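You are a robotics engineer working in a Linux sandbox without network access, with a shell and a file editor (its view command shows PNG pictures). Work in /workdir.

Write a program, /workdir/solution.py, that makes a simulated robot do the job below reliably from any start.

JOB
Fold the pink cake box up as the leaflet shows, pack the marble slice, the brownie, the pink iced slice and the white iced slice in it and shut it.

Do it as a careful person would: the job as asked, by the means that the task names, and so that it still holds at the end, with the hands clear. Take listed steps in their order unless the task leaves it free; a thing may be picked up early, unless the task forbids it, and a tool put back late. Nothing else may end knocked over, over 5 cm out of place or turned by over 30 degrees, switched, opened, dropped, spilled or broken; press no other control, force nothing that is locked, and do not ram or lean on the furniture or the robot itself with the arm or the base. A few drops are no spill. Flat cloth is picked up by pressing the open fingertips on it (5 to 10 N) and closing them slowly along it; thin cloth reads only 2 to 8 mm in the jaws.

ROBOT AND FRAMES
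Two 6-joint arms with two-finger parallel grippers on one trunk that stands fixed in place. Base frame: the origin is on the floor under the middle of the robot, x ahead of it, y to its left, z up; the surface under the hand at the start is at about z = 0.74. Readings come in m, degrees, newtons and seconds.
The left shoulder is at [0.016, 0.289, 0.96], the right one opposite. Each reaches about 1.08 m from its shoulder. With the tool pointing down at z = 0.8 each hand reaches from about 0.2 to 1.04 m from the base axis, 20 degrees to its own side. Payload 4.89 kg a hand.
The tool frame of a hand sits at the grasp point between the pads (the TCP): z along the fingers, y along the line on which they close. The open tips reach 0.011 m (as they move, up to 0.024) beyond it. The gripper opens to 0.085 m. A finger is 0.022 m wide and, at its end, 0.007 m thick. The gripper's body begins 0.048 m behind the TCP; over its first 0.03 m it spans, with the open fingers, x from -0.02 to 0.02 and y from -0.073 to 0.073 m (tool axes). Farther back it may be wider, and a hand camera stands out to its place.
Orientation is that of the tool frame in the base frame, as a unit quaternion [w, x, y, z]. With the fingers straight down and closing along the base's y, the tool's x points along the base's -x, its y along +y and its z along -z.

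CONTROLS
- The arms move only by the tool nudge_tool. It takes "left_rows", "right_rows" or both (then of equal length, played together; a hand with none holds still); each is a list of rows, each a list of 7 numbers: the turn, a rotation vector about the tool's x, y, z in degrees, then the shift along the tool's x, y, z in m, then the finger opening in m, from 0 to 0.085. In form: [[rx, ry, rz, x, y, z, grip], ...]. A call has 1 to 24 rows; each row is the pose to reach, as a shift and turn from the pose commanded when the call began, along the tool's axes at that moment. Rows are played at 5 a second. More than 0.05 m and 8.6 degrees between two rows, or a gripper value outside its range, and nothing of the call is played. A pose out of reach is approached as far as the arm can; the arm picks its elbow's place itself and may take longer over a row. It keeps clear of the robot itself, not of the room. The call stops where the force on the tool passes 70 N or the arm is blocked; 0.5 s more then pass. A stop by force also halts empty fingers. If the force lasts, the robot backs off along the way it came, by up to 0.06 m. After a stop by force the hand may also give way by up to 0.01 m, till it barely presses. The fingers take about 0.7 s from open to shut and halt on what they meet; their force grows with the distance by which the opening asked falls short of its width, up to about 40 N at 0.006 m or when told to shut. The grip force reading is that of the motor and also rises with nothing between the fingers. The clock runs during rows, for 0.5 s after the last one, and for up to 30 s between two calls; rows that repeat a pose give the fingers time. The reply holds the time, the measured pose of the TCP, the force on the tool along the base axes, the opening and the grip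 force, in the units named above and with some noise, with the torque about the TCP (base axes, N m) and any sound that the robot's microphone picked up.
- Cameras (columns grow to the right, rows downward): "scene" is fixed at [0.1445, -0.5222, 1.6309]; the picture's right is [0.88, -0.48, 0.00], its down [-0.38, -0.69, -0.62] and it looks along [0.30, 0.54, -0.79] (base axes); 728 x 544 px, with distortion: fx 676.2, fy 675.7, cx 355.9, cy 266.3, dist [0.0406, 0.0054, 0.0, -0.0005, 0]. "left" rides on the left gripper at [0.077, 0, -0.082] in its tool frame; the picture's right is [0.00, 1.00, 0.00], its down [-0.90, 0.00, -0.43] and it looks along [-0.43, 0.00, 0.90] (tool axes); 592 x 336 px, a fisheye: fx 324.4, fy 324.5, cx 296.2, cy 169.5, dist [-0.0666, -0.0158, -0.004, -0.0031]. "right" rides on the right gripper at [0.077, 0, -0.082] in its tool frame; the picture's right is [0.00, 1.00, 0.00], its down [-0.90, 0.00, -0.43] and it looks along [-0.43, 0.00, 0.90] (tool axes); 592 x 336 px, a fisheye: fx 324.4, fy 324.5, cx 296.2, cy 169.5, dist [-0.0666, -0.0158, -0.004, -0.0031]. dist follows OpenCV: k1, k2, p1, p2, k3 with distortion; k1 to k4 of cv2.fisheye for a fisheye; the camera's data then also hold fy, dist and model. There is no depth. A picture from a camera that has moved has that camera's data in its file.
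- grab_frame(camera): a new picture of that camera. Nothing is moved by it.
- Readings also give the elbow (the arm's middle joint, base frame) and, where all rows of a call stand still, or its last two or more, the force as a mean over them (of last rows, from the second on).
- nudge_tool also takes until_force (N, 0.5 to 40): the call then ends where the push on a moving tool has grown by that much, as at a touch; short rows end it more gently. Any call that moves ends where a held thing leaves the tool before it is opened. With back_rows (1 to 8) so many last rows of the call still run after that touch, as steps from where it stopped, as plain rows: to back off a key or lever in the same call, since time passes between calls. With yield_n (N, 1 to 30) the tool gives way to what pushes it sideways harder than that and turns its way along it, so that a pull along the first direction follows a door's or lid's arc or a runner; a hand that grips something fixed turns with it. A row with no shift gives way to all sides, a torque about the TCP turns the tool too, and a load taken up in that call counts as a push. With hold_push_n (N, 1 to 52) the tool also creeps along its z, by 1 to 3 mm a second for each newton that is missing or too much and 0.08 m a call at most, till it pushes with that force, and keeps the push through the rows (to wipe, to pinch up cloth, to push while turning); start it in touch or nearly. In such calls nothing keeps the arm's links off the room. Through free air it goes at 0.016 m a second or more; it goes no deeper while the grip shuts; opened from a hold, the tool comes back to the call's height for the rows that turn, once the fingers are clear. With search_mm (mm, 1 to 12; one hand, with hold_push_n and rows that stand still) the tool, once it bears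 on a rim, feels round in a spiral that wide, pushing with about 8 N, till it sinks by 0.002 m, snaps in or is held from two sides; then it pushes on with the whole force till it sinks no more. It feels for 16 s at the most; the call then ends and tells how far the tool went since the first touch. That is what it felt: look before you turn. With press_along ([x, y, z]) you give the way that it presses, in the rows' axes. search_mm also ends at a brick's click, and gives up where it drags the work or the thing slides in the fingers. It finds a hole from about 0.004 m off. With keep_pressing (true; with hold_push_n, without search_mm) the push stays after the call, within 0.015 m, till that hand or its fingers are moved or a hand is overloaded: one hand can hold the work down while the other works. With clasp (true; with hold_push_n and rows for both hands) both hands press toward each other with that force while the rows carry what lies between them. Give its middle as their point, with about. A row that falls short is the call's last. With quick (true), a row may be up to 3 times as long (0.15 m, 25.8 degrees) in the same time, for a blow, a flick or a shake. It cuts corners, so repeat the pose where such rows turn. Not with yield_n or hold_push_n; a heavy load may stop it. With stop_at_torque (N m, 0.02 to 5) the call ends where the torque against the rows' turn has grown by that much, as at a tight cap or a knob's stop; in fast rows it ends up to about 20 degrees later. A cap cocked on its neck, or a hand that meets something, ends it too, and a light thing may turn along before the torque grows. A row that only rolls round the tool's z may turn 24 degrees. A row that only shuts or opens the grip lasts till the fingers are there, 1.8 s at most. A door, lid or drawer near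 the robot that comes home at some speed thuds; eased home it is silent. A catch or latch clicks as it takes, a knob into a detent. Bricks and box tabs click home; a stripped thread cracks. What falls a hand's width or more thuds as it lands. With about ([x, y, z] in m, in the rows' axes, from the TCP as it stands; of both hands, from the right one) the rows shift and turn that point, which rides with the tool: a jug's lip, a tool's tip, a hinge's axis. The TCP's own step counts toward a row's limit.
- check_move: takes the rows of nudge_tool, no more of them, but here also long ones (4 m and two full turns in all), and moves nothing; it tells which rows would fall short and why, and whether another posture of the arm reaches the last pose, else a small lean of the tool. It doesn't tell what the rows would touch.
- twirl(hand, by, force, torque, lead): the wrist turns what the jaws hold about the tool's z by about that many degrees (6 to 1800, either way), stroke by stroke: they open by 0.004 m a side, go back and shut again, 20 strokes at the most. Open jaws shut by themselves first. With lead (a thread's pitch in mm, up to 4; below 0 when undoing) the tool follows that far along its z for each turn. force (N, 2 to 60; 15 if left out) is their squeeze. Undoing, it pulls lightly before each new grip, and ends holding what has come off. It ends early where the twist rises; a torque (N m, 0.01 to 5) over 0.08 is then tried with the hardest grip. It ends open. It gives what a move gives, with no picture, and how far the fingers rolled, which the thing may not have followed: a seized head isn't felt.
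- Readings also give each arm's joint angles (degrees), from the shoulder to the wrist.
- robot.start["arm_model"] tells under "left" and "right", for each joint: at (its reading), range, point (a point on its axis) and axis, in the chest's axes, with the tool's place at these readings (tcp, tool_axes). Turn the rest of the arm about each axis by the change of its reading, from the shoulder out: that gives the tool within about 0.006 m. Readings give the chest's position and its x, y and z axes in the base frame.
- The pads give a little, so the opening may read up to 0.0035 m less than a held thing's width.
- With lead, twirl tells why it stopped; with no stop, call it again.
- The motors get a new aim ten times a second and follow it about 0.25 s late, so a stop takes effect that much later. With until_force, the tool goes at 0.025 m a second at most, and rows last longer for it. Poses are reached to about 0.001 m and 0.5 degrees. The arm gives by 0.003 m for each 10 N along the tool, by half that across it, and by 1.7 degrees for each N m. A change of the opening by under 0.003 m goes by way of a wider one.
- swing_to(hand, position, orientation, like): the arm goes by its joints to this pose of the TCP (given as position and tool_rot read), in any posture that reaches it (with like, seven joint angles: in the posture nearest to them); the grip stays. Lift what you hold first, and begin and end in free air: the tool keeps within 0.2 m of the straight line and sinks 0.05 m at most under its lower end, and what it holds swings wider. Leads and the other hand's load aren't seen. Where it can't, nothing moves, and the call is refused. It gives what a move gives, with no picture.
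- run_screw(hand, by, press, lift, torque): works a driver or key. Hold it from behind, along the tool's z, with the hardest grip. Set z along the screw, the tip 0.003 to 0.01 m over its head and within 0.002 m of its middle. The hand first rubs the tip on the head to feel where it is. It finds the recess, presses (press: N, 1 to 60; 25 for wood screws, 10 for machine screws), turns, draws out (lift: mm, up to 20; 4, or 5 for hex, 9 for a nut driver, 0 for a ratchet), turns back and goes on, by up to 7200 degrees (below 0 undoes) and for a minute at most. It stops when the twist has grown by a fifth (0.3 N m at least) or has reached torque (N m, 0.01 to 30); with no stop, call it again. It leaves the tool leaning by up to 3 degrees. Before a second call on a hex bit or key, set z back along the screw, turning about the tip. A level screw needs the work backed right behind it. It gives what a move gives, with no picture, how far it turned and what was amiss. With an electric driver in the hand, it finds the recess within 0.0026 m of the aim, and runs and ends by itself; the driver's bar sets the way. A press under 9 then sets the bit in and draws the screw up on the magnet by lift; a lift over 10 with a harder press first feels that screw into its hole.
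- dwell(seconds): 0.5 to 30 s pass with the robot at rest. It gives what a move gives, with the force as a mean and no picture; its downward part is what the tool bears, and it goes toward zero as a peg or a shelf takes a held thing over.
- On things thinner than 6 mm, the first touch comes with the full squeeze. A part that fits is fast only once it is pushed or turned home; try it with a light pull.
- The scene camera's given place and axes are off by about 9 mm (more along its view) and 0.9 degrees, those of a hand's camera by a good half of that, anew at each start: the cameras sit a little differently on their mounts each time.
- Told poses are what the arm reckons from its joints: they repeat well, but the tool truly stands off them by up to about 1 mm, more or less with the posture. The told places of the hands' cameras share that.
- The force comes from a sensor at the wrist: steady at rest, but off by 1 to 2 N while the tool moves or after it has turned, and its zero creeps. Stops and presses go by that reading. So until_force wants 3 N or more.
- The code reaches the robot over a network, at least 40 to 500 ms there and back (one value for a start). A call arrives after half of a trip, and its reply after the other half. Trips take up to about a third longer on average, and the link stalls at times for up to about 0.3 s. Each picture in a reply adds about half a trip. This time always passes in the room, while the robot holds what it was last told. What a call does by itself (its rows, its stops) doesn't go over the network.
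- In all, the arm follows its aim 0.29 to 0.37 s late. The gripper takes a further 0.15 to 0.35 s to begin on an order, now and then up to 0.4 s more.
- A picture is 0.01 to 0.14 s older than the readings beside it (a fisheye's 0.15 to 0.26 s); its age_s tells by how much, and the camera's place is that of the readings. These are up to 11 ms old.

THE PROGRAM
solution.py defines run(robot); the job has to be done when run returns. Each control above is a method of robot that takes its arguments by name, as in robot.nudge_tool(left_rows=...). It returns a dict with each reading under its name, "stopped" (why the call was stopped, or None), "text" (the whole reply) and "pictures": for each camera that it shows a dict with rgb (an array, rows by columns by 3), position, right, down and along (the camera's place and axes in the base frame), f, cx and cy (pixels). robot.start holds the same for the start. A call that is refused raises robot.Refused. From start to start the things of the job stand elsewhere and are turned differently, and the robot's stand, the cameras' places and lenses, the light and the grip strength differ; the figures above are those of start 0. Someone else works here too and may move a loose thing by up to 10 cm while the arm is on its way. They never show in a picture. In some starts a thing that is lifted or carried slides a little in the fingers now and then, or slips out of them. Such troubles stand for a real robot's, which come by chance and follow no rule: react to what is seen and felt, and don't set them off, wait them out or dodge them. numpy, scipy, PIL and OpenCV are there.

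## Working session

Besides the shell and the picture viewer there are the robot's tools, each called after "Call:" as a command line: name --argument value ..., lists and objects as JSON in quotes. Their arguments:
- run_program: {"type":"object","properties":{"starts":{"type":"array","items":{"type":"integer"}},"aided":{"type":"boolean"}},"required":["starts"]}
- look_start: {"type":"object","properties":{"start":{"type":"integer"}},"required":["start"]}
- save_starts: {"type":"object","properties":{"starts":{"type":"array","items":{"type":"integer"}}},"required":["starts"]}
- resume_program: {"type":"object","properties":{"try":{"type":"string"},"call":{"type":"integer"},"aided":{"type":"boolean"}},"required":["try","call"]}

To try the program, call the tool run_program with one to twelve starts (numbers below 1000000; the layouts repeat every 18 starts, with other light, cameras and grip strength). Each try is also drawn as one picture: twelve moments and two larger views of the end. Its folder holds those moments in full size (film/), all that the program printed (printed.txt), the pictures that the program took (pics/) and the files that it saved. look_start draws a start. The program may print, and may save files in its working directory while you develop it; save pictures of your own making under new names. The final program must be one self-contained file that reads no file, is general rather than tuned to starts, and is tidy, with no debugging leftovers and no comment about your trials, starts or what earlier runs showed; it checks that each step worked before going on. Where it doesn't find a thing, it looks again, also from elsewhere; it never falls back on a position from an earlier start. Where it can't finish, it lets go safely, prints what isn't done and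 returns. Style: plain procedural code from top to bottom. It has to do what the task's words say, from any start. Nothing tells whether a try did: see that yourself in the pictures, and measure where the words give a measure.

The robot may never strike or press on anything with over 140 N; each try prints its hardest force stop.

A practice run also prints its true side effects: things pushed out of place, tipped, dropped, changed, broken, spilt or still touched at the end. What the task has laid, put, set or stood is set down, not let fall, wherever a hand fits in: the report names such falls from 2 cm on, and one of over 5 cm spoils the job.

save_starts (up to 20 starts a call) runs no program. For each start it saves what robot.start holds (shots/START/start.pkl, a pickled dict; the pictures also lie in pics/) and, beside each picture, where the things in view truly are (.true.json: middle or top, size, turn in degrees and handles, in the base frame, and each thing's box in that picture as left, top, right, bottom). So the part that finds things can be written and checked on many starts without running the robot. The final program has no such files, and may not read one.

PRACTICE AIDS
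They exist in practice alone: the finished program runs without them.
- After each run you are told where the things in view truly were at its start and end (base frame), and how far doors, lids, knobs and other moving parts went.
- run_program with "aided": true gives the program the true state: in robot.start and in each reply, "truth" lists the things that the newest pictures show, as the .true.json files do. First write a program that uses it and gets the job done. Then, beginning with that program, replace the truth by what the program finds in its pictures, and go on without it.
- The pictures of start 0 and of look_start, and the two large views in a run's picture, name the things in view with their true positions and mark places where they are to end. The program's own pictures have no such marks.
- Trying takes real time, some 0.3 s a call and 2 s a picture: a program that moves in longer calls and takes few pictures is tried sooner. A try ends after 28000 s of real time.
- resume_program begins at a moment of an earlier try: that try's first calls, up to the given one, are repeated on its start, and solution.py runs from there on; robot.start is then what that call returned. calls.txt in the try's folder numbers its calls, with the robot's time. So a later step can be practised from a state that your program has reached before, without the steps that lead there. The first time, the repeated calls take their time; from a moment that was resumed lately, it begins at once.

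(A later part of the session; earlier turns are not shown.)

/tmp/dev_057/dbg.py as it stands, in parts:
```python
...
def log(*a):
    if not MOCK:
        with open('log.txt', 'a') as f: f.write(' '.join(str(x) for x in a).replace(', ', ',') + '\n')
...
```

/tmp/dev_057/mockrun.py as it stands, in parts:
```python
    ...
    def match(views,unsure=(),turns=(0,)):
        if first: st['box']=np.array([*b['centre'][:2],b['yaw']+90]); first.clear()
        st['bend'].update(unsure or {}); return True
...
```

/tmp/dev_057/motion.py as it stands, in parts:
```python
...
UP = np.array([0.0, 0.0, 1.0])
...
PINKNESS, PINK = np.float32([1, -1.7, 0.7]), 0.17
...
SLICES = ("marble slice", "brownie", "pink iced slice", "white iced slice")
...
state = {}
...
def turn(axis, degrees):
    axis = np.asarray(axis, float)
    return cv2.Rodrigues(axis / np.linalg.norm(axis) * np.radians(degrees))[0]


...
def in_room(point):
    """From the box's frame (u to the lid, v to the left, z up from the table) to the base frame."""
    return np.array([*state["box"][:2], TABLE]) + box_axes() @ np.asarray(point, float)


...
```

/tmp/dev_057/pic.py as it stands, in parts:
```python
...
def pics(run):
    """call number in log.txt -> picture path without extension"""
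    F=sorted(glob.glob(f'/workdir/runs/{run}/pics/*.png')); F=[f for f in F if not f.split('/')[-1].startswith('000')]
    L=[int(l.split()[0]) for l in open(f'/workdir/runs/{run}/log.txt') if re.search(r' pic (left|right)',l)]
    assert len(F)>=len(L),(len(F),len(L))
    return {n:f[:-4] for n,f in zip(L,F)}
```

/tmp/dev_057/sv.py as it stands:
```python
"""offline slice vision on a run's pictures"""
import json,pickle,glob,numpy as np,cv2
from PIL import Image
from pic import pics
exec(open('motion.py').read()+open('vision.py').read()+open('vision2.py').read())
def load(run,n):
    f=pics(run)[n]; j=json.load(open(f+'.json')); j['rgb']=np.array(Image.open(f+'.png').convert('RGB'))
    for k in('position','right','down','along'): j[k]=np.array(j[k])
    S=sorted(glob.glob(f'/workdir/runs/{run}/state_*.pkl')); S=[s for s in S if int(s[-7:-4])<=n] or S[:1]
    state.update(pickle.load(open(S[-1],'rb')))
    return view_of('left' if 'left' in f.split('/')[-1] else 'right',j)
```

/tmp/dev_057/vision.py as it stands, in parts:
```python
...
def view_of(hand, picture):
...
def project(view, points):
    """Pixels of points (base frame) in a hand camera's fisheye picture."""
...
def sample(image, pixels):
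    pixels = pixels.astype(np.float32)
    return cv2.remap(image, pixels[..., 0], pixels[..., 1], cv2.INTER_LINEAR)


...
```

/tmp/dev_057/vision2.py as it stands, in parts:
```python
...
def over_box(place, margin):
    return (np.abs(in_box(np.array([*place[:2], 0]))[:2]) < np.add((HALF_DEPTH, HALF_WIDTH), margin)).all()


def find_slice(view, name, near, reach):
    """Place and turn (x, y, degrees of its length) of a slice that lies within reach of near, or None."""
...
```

View /tmp/a.png

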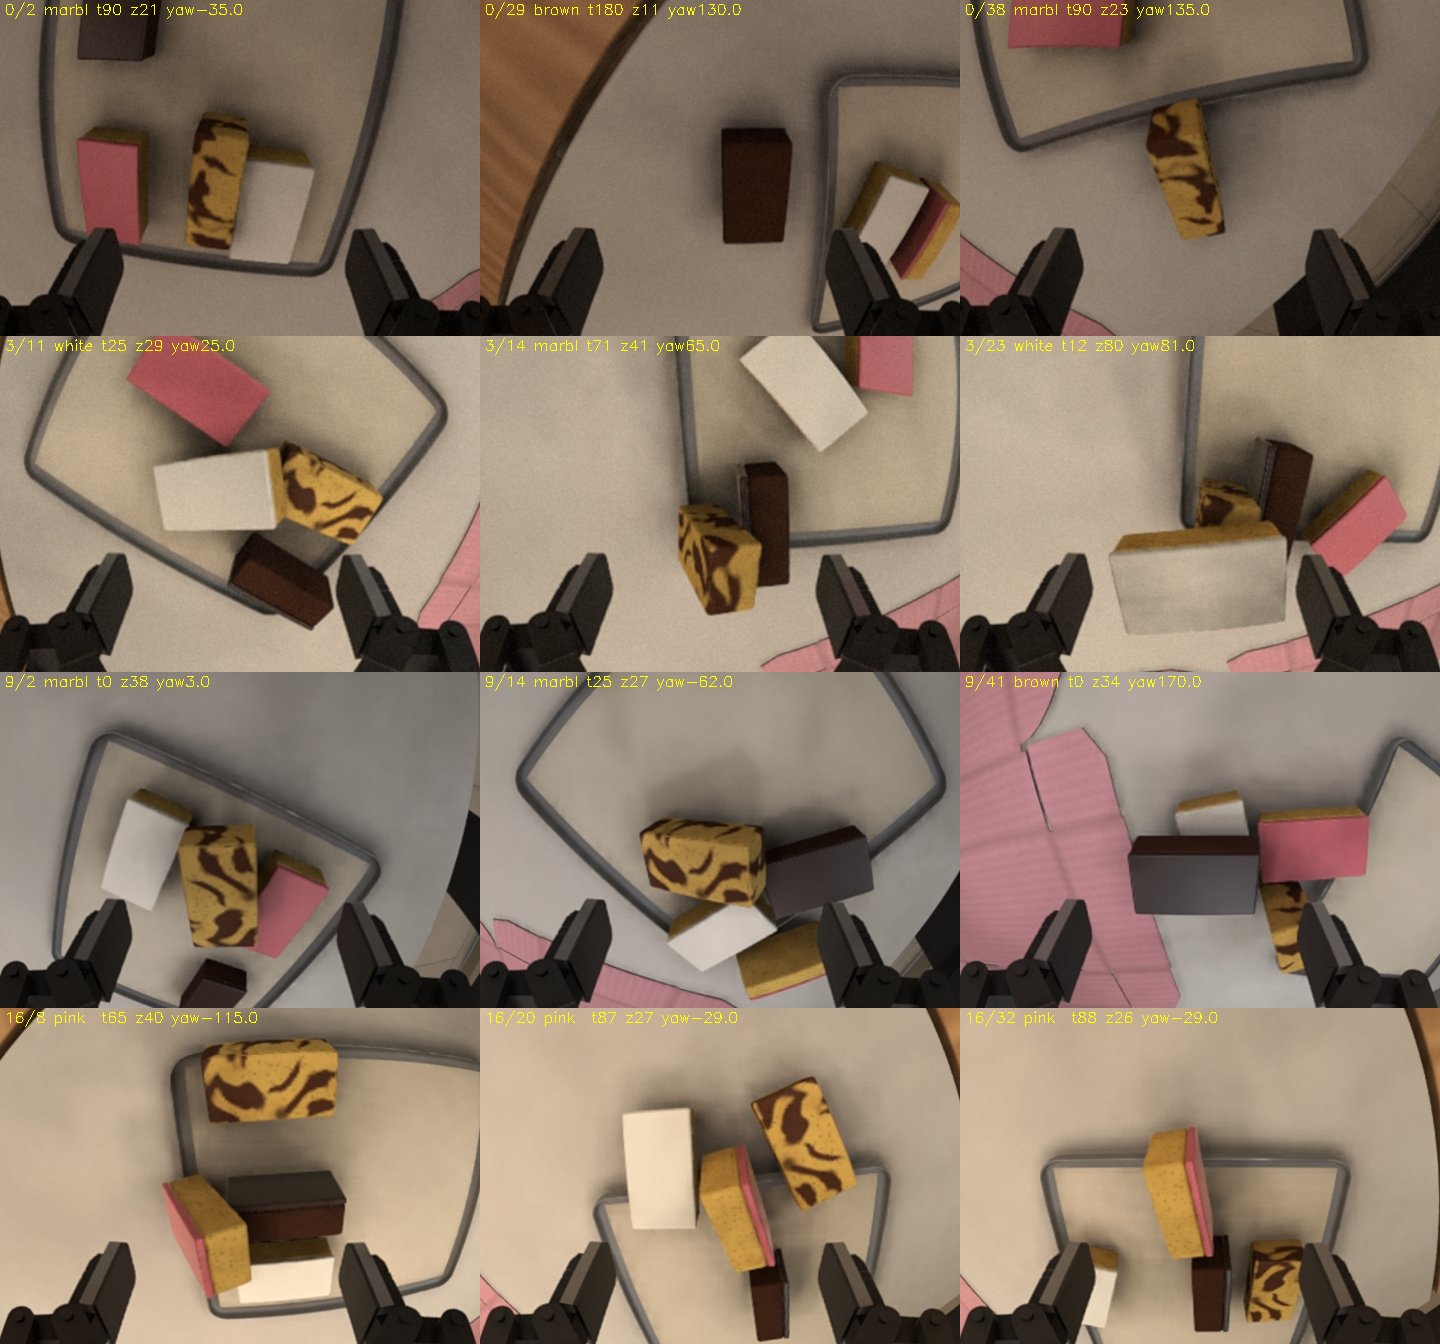

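```bash
cd /workdir/dev; cat > mkset.py <<'P'
"""Gathers slice pictures with truth into one list."""
import re,glob
from sv import *
S=[]
for f in sorted(glob.glob('/workdir/runs/0[6-9]*/data.pkl')):
    for k,d in enumerate(pickle.load(open(f,'rb'))):
        T={n:(np.array(t['centre']),t['yaw']+90,t['tilt']) for n,t in d['truth'].items()}
        S.append(dict(id=f"{f.split('/')[-2]}/{k}",pic=d['pic'],mount=d['mount'],box=d['box'],tray=d['tray'],T=T,tag=d['tag'],name=d['name']))
for run in [r.split('/')[-1] for r in sorted(glob.glob('/workdir/runs/05[467]_*')+glob.glob('/workdir/runs/048_*')+glob.glob('/workdir/runs/06[3-9]_*')+glob.glob('/workdir/runs/0[7-9]?_*'))]:
    try: L=open(f'/workdir/runs/{run}/log.txt').read().split('\n'); P=pics(run)
    except Exception as e: print(run,e); continue
    if not glob.glob(f'/workdir/runs/{run}/state_*.pkl') or glob.glob(f'/workdir/runs/{run}/data.pkl'): continue
    T={}; box=np.zeros(3); first=None
    for l in L:
        m=re.match(r'   MATCH \d+ True \[.*?\] (\[.*?\])',l)
        if m: box=np.array(eval(m[1]))
        for a,c,y,t in re.findall(r' (ms|brownie|pis|wis)=(\[.*?\])/(-?\d+)/t(\d+)',l):
            state['box']=box; T[dict(zip(('ms','brownie','pis','wis'),SLICES))[a]]=(in_room(np.array(eval(c))/1000),float(y)+box[2],float(t))
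        if first is None and len(T)==4: first=np.mean([t[0][:2] for t in T.values()],0)
        m=re.match(r'(\d+) (\S+) pic right',l)
        if m and re.search('hover_over|lies_in|sightings',m[2]) and first is not None:
            v=load(run,int(m[1])); pic={k:v[k] for k in v if k not in('hand','sway','axes','pink','light','vote')}
            S.append(dict(id=f'{run}/{m[1]}',pic=pic,mount=state['mount'],box=state['box'],tray=first,T=dict(T),tag='box' if 'lies' in m[2] else 'survey' if 'sight' in m[2] else 'hover',name=None))
pickle.dump(S,open('/workdir/dev/set.pkl','wb')); print(len(S),{t:sum(s['tag']==t for s in S) for t in('box','survey','hover')})
P
python3 mkset.py
cat > ev.py <<'P'
import sys,pickle,os,time,numpy as np,cv2
from multiprocessing import Pool
cv2.setNumThreads(1)
exec(open('motion.py').read()+open('vision.py').read()+open(os.environ.get('V','vision2.py')).read())
S=pickle.load(open('set.pkl','rb'))
def corners(t,z=0.0115):
    return np.array([t[0]+turn(UP,t[1])@(a*0.03,b*0.017,c*z) for a in(-1,1) for b in(-1,1) for c in(-1,1)])
def setup(s):
    state.update(mount=s['mount'],box=s['box'],slices={},fixed=set()); return view_of('right',s['pic'])
def gap(a,b):
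    pa=np.array([a[0][:2]+turn(UP,a[1])[:2,:2]@(x,y) for x in np.linspace(-.03,.03,7) for y in np.linspace(-.017,.017,5)])
    q=np.abs((pa-b[0][:2])@turn(UP,b[1])[:2,:2])-(.03,.017); return np.linalg.norm(np.maximum(q,0),axis=1).min()
def job(i):
    s=S[i]; v=setup(s); out=[]; rng=np.random.default_rng(i)
    for n,t in s['T'].items():
        px=project(v,corners(t)); seen=(px>4).all() and (px[:,0]<588).all() and (px[:,1]<330).all() and not ((px[:,1]>222)&((np.abs(px[:,0]-296)>72))).any() and np.hypot(*(px-(296,169)).T).max()<270
        up=t[2]<4 and t[0][2]<0.7575
        near=min([gap(t,o)-(0.012 if o[2]>4 or o[0][2]>0.758 else 0) for m,o in s['T'].items() if m!=n]+[1])
        tool_xy=v['position'][:2]-0.077*v['down'][:2]/-np.linalg.norm(v['down'][:2])
        if s['tag']=='survey': c,reach=tool_xy+(0,0.02),0.14
        else:
            c,reach=t[0][:2]+rng.normal(size=2)*0.008,0.04
            if np.hypot(*(t[0][:2]-tool_xy))>0.1: c=tool_xy+rng.normal(size=2)*0.005
        inreach=np.hypot(*(t[0][:2]-c))<reach-0.005
        kind=('free' if near>0.02 else 'close' if near>=0 else 'piled') if up and seen and inreach else 'tumbled' if seen and inreach else 'away'
        if kind=='free' and over_box(t[0],0): kind='free'
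        if over_box(t[0],0) and s['id'][:3]!='062' and kind in('free','close'): kind='box'
        r=find_slice(v,n,c,reach)
        if r is None: res='none'; e=None
        else:
            e=np.r_[turn(UP,t[1])[:2,:2].T@(r[:2]-t[0][:2])*1000,(r[2]-t[1]+90)%180-90]
            res='ok' if np.hypot(*e[:2])<(9 if s['tag']=='survey' else 6) and (abs(e[2])<8 or not up) else 'rough' if np.hypot(*e[:2])<22 else 'FALSE'
        out.append((i,n,s['tag'],kind,res,e))
    return out
if __name__=='__main__':
    t0=time.time(); R=sum(Pool(2).map(job,range(0,len(S),int(os.environ.get('K',1))),8),[]); pickle.dump(R,open('/tmp/R.pkl','wb'))
    for n in SLICES:
        print(n[:6].ljust(6),' | '.join(k+' '+'/'.join(str(sum(r[1]==n and r[3]==k and r[4]==x for r in R)) for x in('ok','rough','none','FALSE')) for k in('free','close','box','piled','tumbled','away')))
        E=np.array([r[5] for r in R if r[1]==n and r[4]=='ok' and r[2]!='survey' and r[3] in('free','close','box')]); print('       rms',np.sqrt((E**2).mean(0)).round(1))
    print('%.0f s'%(time.time()-t0))
P
python3 ev.py
```

```text
539 {'box': 76, 'survey': 122, 'hover': 341}
marble free 35/1/1/0 | close 26/5/3/1 | box 45/12/15/0 | piled 18/4/13/4 | tumbled 51/32/16/6 | away 24/17/184/26
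       rms [1.2 1.8 2.3]
browni free 38/3/1/0 | close 21/2/3/0 | box 39/4/13/0 | piled 9/4/8/0 | tumbled 70/20/49/1 | away 27/29/193/5
       rms [1.2 1.8 1.3]
pink i free 70/0/1/0 | close 18/0/0/0 | box 36/0/0/0 | piled 22/0/10/0 | tumbled 45/1/69/0 | away 40/1/220/6
       rms [1.  1.3 0.8]
white  free 57/0/4/0 | close 39/1/3/0 | box 18/0/0/0 | piled 46/1/3/0 | tumbled 16/6/52/5 | away 41/9/223/15
       rms [1.2 1.7 1.2]
186 s
```

```bash
cd /workdir/dev; cat > /tmp/c1.py <<'P'
import sys; sys.path.insert(0,'/workdir/dev')
from ev import *
R=pickle.load(open('/tmp/R.pkl','rb')); F={}
g=np.stack(np.meshgrid(np.linspace(-1,1,21),np.linspace(-1,1,11)),-1)
for i,n,tag,kind,res,e in R:
    s=S[i]; t=s['T'][n]
    if kind in('free','close','box') or (kind=='tumbled' and t[2]>176):
        v=setup(s); rot=turn(UP,t[1]); L=np.log(cv2.GaussianBlur(v['rgb'].astype(np.float32),(0,0),0.8)+4)
        def at(sz): return sample(L,project(v,t[0]+np.concatenate([g*sz,np.full((11,21,1),0.0115)],-1)@rot.T)).reshape(-1,3)
        a=at((0.024,0.011)); m=a.mean(0); ref=np.percentile(L[...,1],85); wide=at((0.09,0.075))
        F.setdefault((n,'up' if kind!='tumbled' else 'down'),[]).append([m[0]-m[2],m[1]-m[2],m@PINKNESS,m[1]-ref,a[:,1].std(),np.percentile(a[:,0]-a[:,2],10),m[2]-np.percentile(wide[:,2],70),m[0]-np.percentile(wide[:,0],65)])
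        if kind!='tumbled':
            fl=np.array([(0.,0.,0.)]); 
            q=np.median(wide,0); F.setdefault(('bg',kind=='box'),[]).append([q[0]-q[2],q[1]-q[2],q@PINKNESS,q[1]-ref,0,0,0,0])
print('R-B G-B pink G-ref stdG p10(R-B) B-B70 R-R65')
for k in sorted(F,key=str):
    A=np.array(F[k]); print(str(k)[:26].ljust(26),len(A),' '.join('%5.2f..%5.2f'%tuple(np.percentile(A[:,j],(2,98))) for j in range(8)))
P
python3 /tmp/c1.py
```

```text
R-B G-B pink G-ref stdG p10(R-B) B-B70 R-R65
('bg', False)              333  0.13.. 0.46  0.03.. 0.25 -0.07.. 0.31 -0.67..-0.03  0.00.. 0.00  0.00.. 0.00  0.00.. 0.00  0.00.. 0.00
('bg', True)               182  0.32.. 0.66 -0.02.. 0.23  0.17.. 0.48 -0.93..-0.43  0.00.. 0.00  0.00.. 0.00  0.00.. 0.00  0.00.. 0.00
('brownie', 'down')        6  1.02.. 1.05  0.44.. 0.49  0.21.. 0.27 -1.66..-1.48  0.03.. 0.05  0.98.. 1.02 -1.93..-1.76 -1.14..-1.06
('brownie', 'up')          124  0.08.. 0.53  0.02.. 0.22  0.01.. 0.20 -1.45..-0.76  0.02.. 0.15  0.05.. 0.49 -1.36..-0.55 -1.17..-0.60
('marble slice', 'down')   5  1.00.. 1.00  0.70.. 0.71 -0.21..-0.20 -0.36..-0.28  0.31.. 0.32  0.93.. 0.94 -0.85..-0.80 -0.05..-0.01
('marble slice', 'up')     144  0.80.. 1.08  0.55.. 0.73 -0.17..-0.03 -0.71..-0.42  0.41.. 0.51  0.73.. 0.99 -1.05..-0.63 -0.30.. 0.02
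('pink iced slice', 'down' 18  1.02.. 1.05  0.72.. 0.74 -0.21..-0.19 -0.18..-0.06  0.03.. 0.05  1.00.. 1.03 -0.64..-0.49  0.05.. 0.17
('pink iced slice', 'up')  125  0.46.. 0.74 -0.06.. 0.05  0.52.. 0.74 -0.65..-0.29  0.01.. 0.11  0.43.. 0.73 -0.41.. 0.08 -0.02.. 0.36
('white iced slice', 'down 7  0.98.. 1.03  0.72.. 0.73 -0.25..-0.21 -0.11..-0.06  0.03.. 0.04  0.95.. 1.01 -0.70..-0.58  0.06.. 0.10
('white iced slice', 'up') 122  0.08.. 0.27  0.05.. 0.16 -0.08.. 0.04  0.05.. 0.29  0.00.. 0.05  0.08.. 0.26  0.12.. 0.44  0.09.. 0.34
```

```bash
cd /workdir/dev; ls; wc -l motion.py vision.py vision2.py look.py fold.py pack.py main.py dbg.py; cat b.sh
```

```text
_res.py
b.sh
cam.py
dbg.py
e1.py
e2.py
e3.py
e4.py
ev.py
fl.sh
fold.py
fold1.py
fold2.py
gen.py
grip_view.py
lay.py
lg.sh
lib0.py
look.py
m1.py
m2.py
m2k.py
m3.py
m4.py
main.py
mk.sh
mkset.py
mock.py
mockrun.py
motion.py
old
pack.py
pic.py
res.py
set.pkl
sm.sh
st1.py
st2.py
sub.py
sv.py
t1.py
t10.py
t11.py
t12.py
t2.py
t3.py
t4.py
t5.py
t6.py
t7.py
t8.py
t9.py
vision.py
vision2.py
  232 motion.py
  195 vision.py
   86 vision2.py
   81 look.py
  356 fold.py
  115 pack.py
  100 main.py
   81 dbg.py
 1246 total
./mk.sh motion.py vision.py vision2.py look.py fold.py pack.py main.py "$@"
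```

```bash
cd /workdir/dev; cat motion.py vision2.py pack.py main.py
```

```text
import re
from contextlib import suppress
from itertools import cycle

import cv2
import numpy as np
from scipy.ndimage import median_filter
from scipy.optimize import least_squares
from scipy.spatial.transform import Rotation

HANDS = ("left", "right")
SIDE = {"left": 1.0, "right": -1.0}
OTHER = {"left": "right", "right": "left"}
UP = np.array([0.0, 0.0, 1.0])
DOWN = np.diag([-1.0, 1.0, -1.0])
TABLE = 0.74
CARD = 0.0015
HOLD_FORCE = 30.0
GIVE = np.array([0.00015, 0.00015, 0.0003])
TIP_HALF_WIDTH = 0.011
PAD = 0.0065
OPEN = 0.085
NEAR = 0.42

# The blank, in the box's frame.
HALF_DEPTH, HALF_WIDTH, WALL = 0.0645, 0.096, 0.0522
EAR_HINGE, EAR = 0.0625, {"front": 0.0602, "back": 0.0563}
WALL_TOP, INNER_WALL = 0.0045, 0.0522
LID, LID_HALF_WIDTH, WING, FLAP = 0.1223, 0.0925, 0.0445, 0.0448
LID_HINGE = HALF_DEPTH + WALL
FLAP_HINGE = LID_HINGE + LID
FRONT = ("front wall", "wall top", "inner wall")
END = {"front": -1.0, "back": 1.0}
PINKNESS, PINK = np.float32([1, -1.7, 0.7]), 0.17

# For each panel: the angle at which it comes to rest once folded, and the least and the most that will do.
ANGLES = {"side": (82, 74, 100), "front ear": (81, 68, 180), "back ear": (88, 78, 180), "front wall": (90, 82, 98),
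          "wing": (94, 89, 112), "flap": (67, 52, 90),
          "back wall": (38, 30, 100)}

SLICES = ("marble slice", "brownie", "pink iced slice", "white iced slice")
SLICE_LENGTH, SLICE_WIDTH, SLICE_HEIGHT = 0.06, 0.034, 0.023
TRAY_FLOOR, TRAY_HALF_LENGTH, TRAY_HALF_WIDTH = TABLE + 0.004, 0.105, 0.095
GRIP_HEIGHT, SLICE_GRIP = 0.007, 0.057

state = {}


class Trouble(Exception):
    """A step did not work."""


class Blocked(Trouble):
    """A hand met something in its way, or did not reach."""


def sin(degrees):
    return np.sin(np.radians(degrees))


def cos(degrees):
    return np.cos(np.radians(degrees))


def turn(axis, degrees):
    axis = np.asarray(axis, float)
    return cv2.Rodrigues(axis / np.linalg.norm(axis) * np.radians(degrees))[0]


def measured(hand):
    reply = state["reply"]
    w, x, y, z = reply[hand + "_tool_rot"]
    return np.array(reply[hand + "_position"], float), Rotation.from_quat([x, y, z, w]).as_matrix()


def begin(robot):
    state.clear()
    state.update(robot=robot, reply=robot.start, aim={}, heard="", box=np.zeros(3), fixed=set())
    state.update(bend=dict.fromkeys(PANELS, 0.0), mount={hand: np.zeros(6) for hand in HANDS})
    for hand in HANDS:
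        state["aim"][hand] = measured(hand) + (float(np.clip(robot.start[hand + "_gripper_width"], 0, 0.085)),)


def between(a, b, step=0.045, angle=8.4):
    """Poses from a to b, each at most one row apart."""
    spin = Rotation.from_matrix(a[1].T @ b[1]).as_rotvec()
    count = max(1, int(np.ceil(max(np.linalg.norm(b[0] - a[0]) / step, np.degrees(np.linalg.norm(spin)) / angle) - 1e-6)))
    return [(a[0] + (b[0] - a[0]) * k / count, a[1] @ Rotation.from_rotvec(spin * k / count).as_matrix(), b[2])
            for k in range(1, count + 1)]


def rows_from(start, poses):
    return [[float(x) for x in (*np.degrees(Rotation.from_matrix(start[1].T @ rot).as_rotvec()),
                                *(start[1].T @ (place - start[0])), grip)] for place, rot, grip in poses]


def unloaded(hand, pose):
    """The pose asked of a hand that has crept on until it pushes."""
    _, rot, grip = pose
    return measured(hand)[0] - rot @ (GIVE * (rot.T @ np.array(state["reply"][hand + "_ft_force"]))), rot, grip


def move(step=0.045, until_force=None, push=None, **ways):
    """Takes one hand or both through their poses. With until_force, tells whether they got to the end without a touch."""
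    paths = {}
    for hand, poses in ways.items():
        paths[hand] = []
        for a, b in zip([state["aim"][hand]] + poses, poses):
            paths[hand] += between(a, b, step)
    count = max(len(path) for path in paths.values())
    options = {name: value for name, value in (("until_force", until_force), ("hold_push_n", push)) if value}
    for first in range(0, count, 24):
        parts = {hand: (path + [path[-1]] * (count - len(path)))[first:first + 24] for hand, path in paths.items()}
        reply = state["robot"].nudge_tool(**{hand + "_rows": rows_from(state["aim"][hand], part)
                                             for hand, part in parts.items()}, **options)
        state["reply"] = reply
        state["heard"] += reply["text"]
        short = {hand: np.linalg.norm(measured(hand)[0] - part[-1][0]) for hand, part in parts.items()}
        stopped = reply["stopped"] or (not push and max(short.values()) > 0.02 and "a pose is out of reach")
        for hand, part in parts.items():
            (place, rot), last = measured(hand), part[-1]
            free = np.linalg.norm(reply[hand + "_ft_force"]) < 4.5
            settled = len(part) > 2 and np.allclose(last[0], part[-3][0])
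            if stopped:
                state["aim"][hand] = (place, last[1] if until_force else rot, last[2])
            elif push:
                state["aim"][hand] = unloaded(hand, last)
            else:
                state["aim"][hand] = (place, *last[1:]) if free and (settled or short[hand] > 0.002) else last
        if stopped:
            if until_force:
                return False
            if "left the tool" not in stopped:
                raise Blocked(stopped)
            row = first + int(re.search(r"row (\d+)", stopped)[1])
            return move(step, None, push, **{hand: path[min(row, len(path)) - 1:] for hand, path in paths.items()})
    return True


def go(hand, *poses, **options):
    return move(**{hand: list(poses)}, **options)


def wait(seconds):
    state["reply"] = state["robot"].dwell(seconds=seconds)
    state["heard"] += state["reply"]["text"]


def shifted(pose, shift):
    return pose[0] + shift, pose[1], pose[2]


def tip_reach(grip):
    """How far the fingertips stand beyond the TCP at this opening."""
    return np.sqrt(0.05715 ** 2 - (grip / 2 - 0.0055) ** 2) - 0.0329


def box_axes():
    return turn(UP, state["box"][2])


def in_room(point):
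    """From the box's frame (u to the lid, v to the left, z up from the table) to the base frame."""
    return np.array([*state["box"][:2], TABLE]) + box_axes() @ np.asarray(point, float)


def in_box(point):
    return box_axes().T @ (point - in_room((0, 0, 0)))


def tool(hand, tip, yaw=None, lean=(0, 0), grip=0.0):
    """Pose with the fingertips' middle at tip (box frame). At yaw 0 the camera stands toward the box's front; without a
    yaw, toward the hand's own side. lean: degrees by which the wrist is off the vertical toward u and v."""
    rot = turn(UP, -90 * SIDE[hand] if yaw is None else yaw) @ DOWN
    if np.hypot(*lean) > 0:
        rot = turn((-lean[1], lean[0], 0), np.hypot(*lean)) @ rot
    rot = box_axes() @ rot
    return in_room(tip) - rot[:, 2] * tip_reach(grip), rot, grip


def room_pose(hand, x, y, height, yaw=None, grip=OPEN):
    """Like tool, with the fingers straight down, but in the base frame."""
    yaw = -90 * SIDE[hand] if yaw is None else yaw
    return tool(hand, in_box(np.array([x, y, TABLE + height])), yaw - state["box"][2], grip=grip)


def gripping(pose, grip):
    return pose[0], pose[1], grip


def backed(pose, distance):
    return shifted(pose, -pose[1][:, 2] * distance)


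def raised(pose, height):
    """The pose straight above, with the fingertips at least so high over the table."""
    tip = pose[0][2] + pose[1][2, 2] * tip_reach(pose[2])
    return shifted(pose, UP * max(0.0, TABLE + height - tip))


def way_over(hand, pose, height=0.09):
    """Up, across and down to the pose."""
    return [raised(state["aim"][hand], height), raised(pose, height), pose]


def pressing_pose(hand, spot, yaw=None, lean=(0, 0), gap=0.0):
    """Pose in which the lowest corner of the shut fingertips is gap above the flat card."""
    rot = tool(hand, (0, 0, 0), yaw, lean)[1]
    corner = TIP_HALF_WIDTH * abs(rot[2, 0]) + PAD * abs(rot[2, 1])
    return tool(hand, (*spot, CARD + corner + gap), yaw, lean)


def press(hand, way, force, keep=False):
    """Pushes along way (box frame) until the force is there. Tells whether it came."""
    way, options = box_axes() @ way, {"keep_pressing": True} if keep else {}
    for _ in range(3):
        _, rot, grip = state["aim"][hand]
        reply = state["robot"].nudge_tool(**{hand + "_rows": [[0.0] * 6 + [grip]] * 7}, hold_push_n=force,
                                          press_along=[float(x) for x in rot.T @ way], **options)
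        state["reply"] = reply
        state["heard"] += reply["text"]
        state["aim"][hand] = unloaded(hand, state["aim"][hand])
        if -way @ reply[hand + "_ft_force"] > 0.72 * force:
            return True
    return False


def press_down(hand, force=HOLD_FORCE):
    """Pins the card to the table with a hand that is just above it, and keeps it so."""
    press(hand, -UP, force, keep=True)




def from_above(view, corner, size, height, step):
    """The picture's log colours, laid out on a level plane: rows along y, columns along x. NaN where it shows nothing."""
    x, y = np.meshgrid(*(np.arange(low, low + length, step) for low, length in zip(corner, size)))
    pixels = project(view, np.stack([x, y, np.full_like(x, height)], axis=-1))
    light = np.log(sample(view["rgb"].astype(np.float32), pixels) + 4)
    light[(pixels < 1).any(axis=-1) | (pixels > np.array(view["pink"].shape[::-1]) - 2).any(axis=-1)] = np.nan
    return light


def likeness_to(name, light, boxed):
    """How much each place looks like this slice (0 to 1), and how yellow it is. boxed: the ground is pink as well."""
    def above(value, low, high):
        return np.clip((value - low) / (high - low), 0, 1)

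    light = cv2.GaussianBlur(light, (0, 0), 0.8)
    around = cv2.resize(median_filter(light[::6, ::6], (19, 19, 1)), light.shape[1::-1])
    red, green, blue = np.moveaxis(light - around, -1, 0)
    dark = np.percentile(light[..., 0], 65) - light[..., 0]
    pink, yellow = light @ PINKNESS, green - blue
    likeness = {"marble slice": above(red - blue, 0.12, 0.4),
                "brownie": above(dark, 0.3, 0.55) * above(-cv2.GaussianBlur(np.maximum(pink, yellow), (0, 0), 2), -0.42, -0.32),
                "pink iced slice": (above(pink + red / 2, 0.48, 0.6) if boxed else above(pink, 0.28, 0.44)) * above(red, -0.3, -0.1),
                "white iced slice": above(1.5 * blue - red / 2, 0.08, 0.24) * above(-pink, -0.3, -0.17)}[name].astype(np.float32)
    return cv2.morphologyEx(likeness, cv2.MORPH_OPEN, cv2.getStructuringElement(cv2.MORPH_ELLIPSE, (15, 15))), yellow


def over_box(place, margin):
    return (np.abs(in_box(np.array([*place[:2], 0]))[:2]) < np.add((HALF_DEPTH, HALF_WIDTH), margin)).all()


def find_slice(view, name, near, reach):
    """Place and turn (x, y, degrees of its length) of a slice that lies within reach of near, or None."""
    step, corner, boxed = 0.001, np.asarray(near[:2]) - reach - 0.06, over_box(near, 0)
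    floor = TABLE + CARD if boxed else TRAY_FLOOR
    light = from_above(view, corner, [2 * reach + 0.12] * 2, floor + SLICE_HEIGHT, step)
    unseen = np.isnan(light[..., 0])
    if unseen.all():
        return None
    light[unseen] = np.median(light[~unseen], axis=0)
    likeness, yellow = likeness_to(name, light, boxed)
    half = np.array([SLICE_LENGTH, SLICE_WIDTH]) / 2 / step
    grid = np.stack(np.meshgrid(np.linspace(-1, 1, 13), np.linspace(-1, 1, 13)), axis=-1)
    rim, normals = np.stack([grid[0], grid[-1], grid[:, 0], grid[:, -1]]), np.array([(0, -1), (0, 1), (-1, 0), (1, 0)])
    below_camera = (np.array(view["position"][:2]) - corner) / step
    slant = (0.003 if "iced" in name else SLICE_HEIGHT) / (view["position"][2] - floor)

    def sides(pose, margins, image=likeness):
        """The image's mean along each side, so far outside it. A side that faces the camera shows its flank too."""
        rot, flank = turn(UP, pose[2])[:2, :2].T, (below_camera - pose[:2]) * slant
        points = np.concatenate([rim * (half + margin) for margin in margins], axis=1) @ rot
        return sample(image, pose[:2] + points + flank * (normals @ rot @ flank > 0)[:, None, None]).mean(axis=1)

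    def score(pose):
        return sides(pose, (-12, -8, -4, -2, -1)).mean() - sides(pose, (1, 2, 4)).mean()

    def is_slice(pose):
        """Whether it has the slice's tone and four sharp edges."""
        top = pose[:2] + (grid * half * 0.7) @ turn(UP, pose[2])[:2, :2].T
        edges = np.linalg.norm(sides(pose, (-3, -2), light) - sides(pose, (2, 3), light), axis=1)
        return ((sample(yellow, top).mean() > 0.25) == (name == "marble slice") and edges.min() > 0.14
                and (sample(light @ PINKNESS, top).mean() > 0.46) == (name == "pink iced slice"))

    blobs = cv2.GaussianBlur(likeness, (0, 0), 11) - cv2.GaussianBlur(likeness, (0, 0), 24)
    blobs[np.hypot(*np.indices(blobs.shape) - (len(blobs) - 1) / 2) > reach / step] = -1
    best, found = 0.0, None
    for _ in range(6 if reach > 0.05 else 2):
        column, row = cv2.minMaxLoc(blobs)[3]
        cv2.circle(blobs, (column, row), 40, -1, -1)
        pose, value = max((climb(score, (column, row, degrees), (4, 4, 16), 6) for degrees in (0, 60, 120)), key=lambda fit: fit[1])
        inside = sides(pose, (-14, -11, -8, -4)).mean()
        contrast = inside - np.minimum(sides(pose, (3, 5)), sides(pose, (14,))).max()
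        if contrast > max(0.5, 0.65 * inside) and contrast + value > best and is_slice(pose):
            best, found = contrast + value, np.array([*corner + pose[:2] * step, pose[2]])
    return found


def find_leaflet(view, y):
    """How far ahead the table is clear along this line: the x of the leaflet's foot, or None."""
    step, first = 0.002, state["box"][0] + 0.25
    light = from_above(view, (first, y - 0.12), (0.3, 0.24), TABLE, step)
    pink = cv2.dilate(np.nan_to_num(light @ PINKNESS), np.ones((5, 7))) > PINK
    lines = cv2.morphologyEx(np.nan_to_num(light[..., 1]), cv2.MORPH_BLACKHAT, np.ones((1, 9))) > 0.13
    share = cv2.dilate((lines & ~pink).astype(np.float32), np.ones((1, 5))).mean(axis=0)
    return first + step * (np.argmax(share > 0.25) + 2) if share.max() > 0.25 else None


def grasping(place, height, grip=OPEN):
    """The right hand over a slice, to close along its length."""
    return room_pose("right", *place[:2], height, (place[2] + 90) % 180, grip)


def sightings(name):
    """Places where a slice may lie: where it was seen last, then what shows over the tray, over the box and round them."""
    if name in state["slices"]:
        yield state["slices"].pop(name)
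    tray, box = state["tray"], state["box"][:2]
    for x, y in (tray, box, (tray + box) / 2, tray - (0, 0.12), tray + (0.12, 0), tray - (0.1, 0), tray):
        view, = look_from(right=way_over("right", room_pose("right", x, y - 0.02, 0.22), 0.22))
        place = find_slice(view, name, (x, y), 0.14)
        if place is not None:
            yield place


def hover_over(name):
    """Follows a slice until it is seen between the fingers. Gives its place."""
    for place, height in zip(sightings(name), cycle((0.075, 0.1, 0.125))):
        for clearance in (0.19, height, height):
            view, = look_from(right=way_over("right", grasping(place, height), clearance))
            before, place = place, find_slice(view, name, place, 0.04)
            if place is None:
                break
            if np.hypot(*(place - before)[:2]) < 0.01 and abs(sin(place[2] - before[2])) < 0.2:
                return place
    raise Trouble(f"the {name} was not found")


def holds_slice():
    return state["reply"]["right_grip_force"] > 4 and SLICE_GRIP < state["reply"]["right_gripper_width"] < SLICE_LENGTH + 0.004


def pick_slice(place):
    """Takes the slice at this place and lifts it. Tells whether it is held."""
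    height = TRAY_FLOOR - TABLE + GRIP_HEIGHT
    low = grasping(place, height, 0.08)
    go("right", raised(low, 0.06 if over_box(place, 0.05) else 0.04))
    if go("right", low, step=0.006, until_force=6):
        go("right", *[grasping(place, height, SLICE_GRIP)] * 4)
    go("right", raised(state["aim"]["right"], 0.083 if over_box(place, 0.05) else 0.058), step=0.015)
    return holds_slice()


def set_down(pose):
    """Lowers the held slice toward the pose till it touches, and lets go."""
    go("right", pose, step=0.003, until_force=4)
    go("right", *[gripping(state["aim"]["right"], SLICE_LENGTH + 0.005)] * 3)


def place_slice(v):
    """Carries the slice over the wall while the left hand watches the box. Tells whether it was set down on the floor."""
    def over(height, across=v):
        return tool("right", (0.003, across, height), grip=SLICE_GRIP)

    for aside in (0.14, 0.2, 0.17, 0.14):
        if box_stayed("left"):
            if not over_box(state["aim"]["right"][0], 0.05):
                go("right", over(0.058, -0.15), over(0.083, -0.135))
            go("right", over(0.083), step=0.03)
            if box_stayed("left"):
                break
        look_from(left=[watching("left", aside)])
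    else:
        raise Trouble("the box is out of sight")
    if holds_slice():
        go("right", over(CARD + GRIP_HEIGHT + 0.04), step=0.02)
    held = holds_slice()
    if held:
        set_down(over(CARD + GRIP_HEIGHT - 0.004))
    go("right", raised(state["aim"]["right"], 0.09), step=0.02)
    return held


def lies_in_box(name, v):
    """Looks whether the slice lies in its place on the box's floor."""
    view, = look_from(right=way_over("right", tool("right", (0.003, v + 0.03, 0.12), grip=OPEN)))
    place = find_slice(view, name, in_room((0.003, v, 0)), 0.03)
    return place is not None and over_box(place, -0.02) and np.hypot(*(place - in_room((0.003, v, 0)))[:2]) < 0.015


def pack(name, v):
    for _ in range(6):
        bring_to_place()
        go("left", watching("left", 0.14))
        place = hover_over(name)
        if attempt(pick_slice, place):
            if attempt(place_slice, v) and lies_in_box(name, v):
                return
        elif over_box(place, -0.02):
            return
        else:
            state["slices"][name] = place
    raise Trouble(f"the {name} is not in the box")


def let_go():
    """Sets down a slice that is still held, opens the fingers and draws both hands back."""
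    if holds_slice():
        set_down(shifted(state["aim"]["right"], -UP * (state["aim"]["right"][0][2] - TABLE - tip_reach(SLICE_GRIP))))
    for hand in HANDS:
        with suppress(Blocked):
            release(hand, max(state["aim"][hand][2], 0.02))
            go(hand, raised(state["aim"][hand], 0.2))


def attempt(step, *arguments):
    """Gives what the step gives, or None if a hand was blocked on the way."""
    try:
        return step(*arguments)
    except Blocked:
        let_go()


def in_place(name):
    low, high = ANGLES[name.removeprefix("left ").removeprefix("right ")][1:]
    return low <= state["bend"][name] <= high


def fold(names, step, *arguments):
    """Does a folding step and looks whether its panels stand as they should; if not, again with more over-folding."""
    for extra in (0, 8, 16):
        attempt(step, *arguments, extra)
        inspect({name: ANGLES[name.removeprefix("left ").removeprefix("right ")][0] for name in names})
        if all(in_place(name) for name in names):
            return
    raise Trouble("the " + " and ".join(name for name in names if not in_place(name)) + " did not stay in place")


def find_things():
    find_blank()
    for x, y in ((0.45, -0.26), (0.45, -0.38), (0.36, -0.2), (0.58, -0.2)):
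        view, = look_from(right=[room_pose("right", x, y, 0.28)])
        places = {name: find_slice(view, name, (x, y + 0.05), 0.22) for name in SLICES}
        state["slices"] = {name: place for name, place in places.items() if place is not None}
        if len(state["slices"]) >= 3:
            state["tray"] = np.mean(list(state["slices"].values()), axis=0)[:2]
            return
    raise Trouble("the slices were not found")


def make_room():
    """Slides the blank to lie square, wholly on the table and clear of the leaflet and the tray."""
    views = calibrate()
    turned = next(iter(state["slices"].values()))[2]
    y = max(0.14, state["tray"][1] + TRAY_HALF_LENGTH * abs(sin(turned)) + TRAY_HALF_WIDTH * abs(cos(turned)) + 0.195)
    feet = [foot for foot in (find_leaflet(view, y) for view in views) if foot]
    if not feet:
        raise Trouble("the leaflet's foot was not found")
    state["place"] = np.array([np.median(feet) - FLAP_HINGE - FLAP - 0.05, y, 0.0])
    inspect()
    bring_to_place((0.012, 0.015, 4))


def lock_front():
    """Once the front wall has locked, it holds the sides and the front ears square."""
    held = [*FRONT[1:], *[hand + part for hand in HANDS for part in (" side", " front ear")]]
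    for _ in range(4):
        if attempt(fold_front):
            state["bend"].update(dict.fromkeys(held, 90.0))
            state["fixed"] = set(held)
            inspect({"front wall": 90})
            if in_place("front wall"):
                state["bend"]["front wall"] = 90.0
                state["fixed"].add("front wall")
                return
        state["fixed"] = set()
        inspect(dict(zip(FRONT, (30, 20, 35))))
    raise Trouble("the front wall did not lock")


def fold_box():
    for hand in HANDS:
        fold([hand + " side"], fold_side, hand)
    for hand in HANDS:
        fold([hand + " front ear", hand + " back ear"], fold_ears, hand)
    lock_front()
    state["fixed"] |= {hand + " back ear" for hand in HANDS}
    state["place"][0] = NEAR
    fold(["back wall"], raise_back)
    for hand in HANDS:
        fold([hand + " wing"], fold_wing, hand)
    fold(["flap"], fold_flap)


def pack_box():
    for name, v in zip(SLICES, (0.0645, 0.0215, -0.0215, -0.0645)):
        pack(name, v)
    inspect()


def shut_box():
    for _ in range(3):
        attempt(shut_lid)
        inspect({"back wall": 88, "lid": 92, "flap": 87})
        if state["bend"]["back wall"] + state["bend"]["lid"] > 174 and state["bend"]["back wall"] > 82:
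            return
    raise Trouble("the lid did not stay shut")


def run(robot):
    begin(robot)
    steps = [("find the box and the slices", find_things), ("make room for the box", make_room), ("fold the box", fold_box),
             ("pack the slices", pack_box), ("shut the box", shut_box)]
    try:
        while steps:
            steps[0][1]()
            steps.pop(0)
    except (Trouble, robot.Refused) as trouble:
        print(f"Stopped: {trouble}. Not done: {', '.join(words for words, _ in steps)}.")
        with suppress(Trouble, robot.Refused):
            let_go()
```

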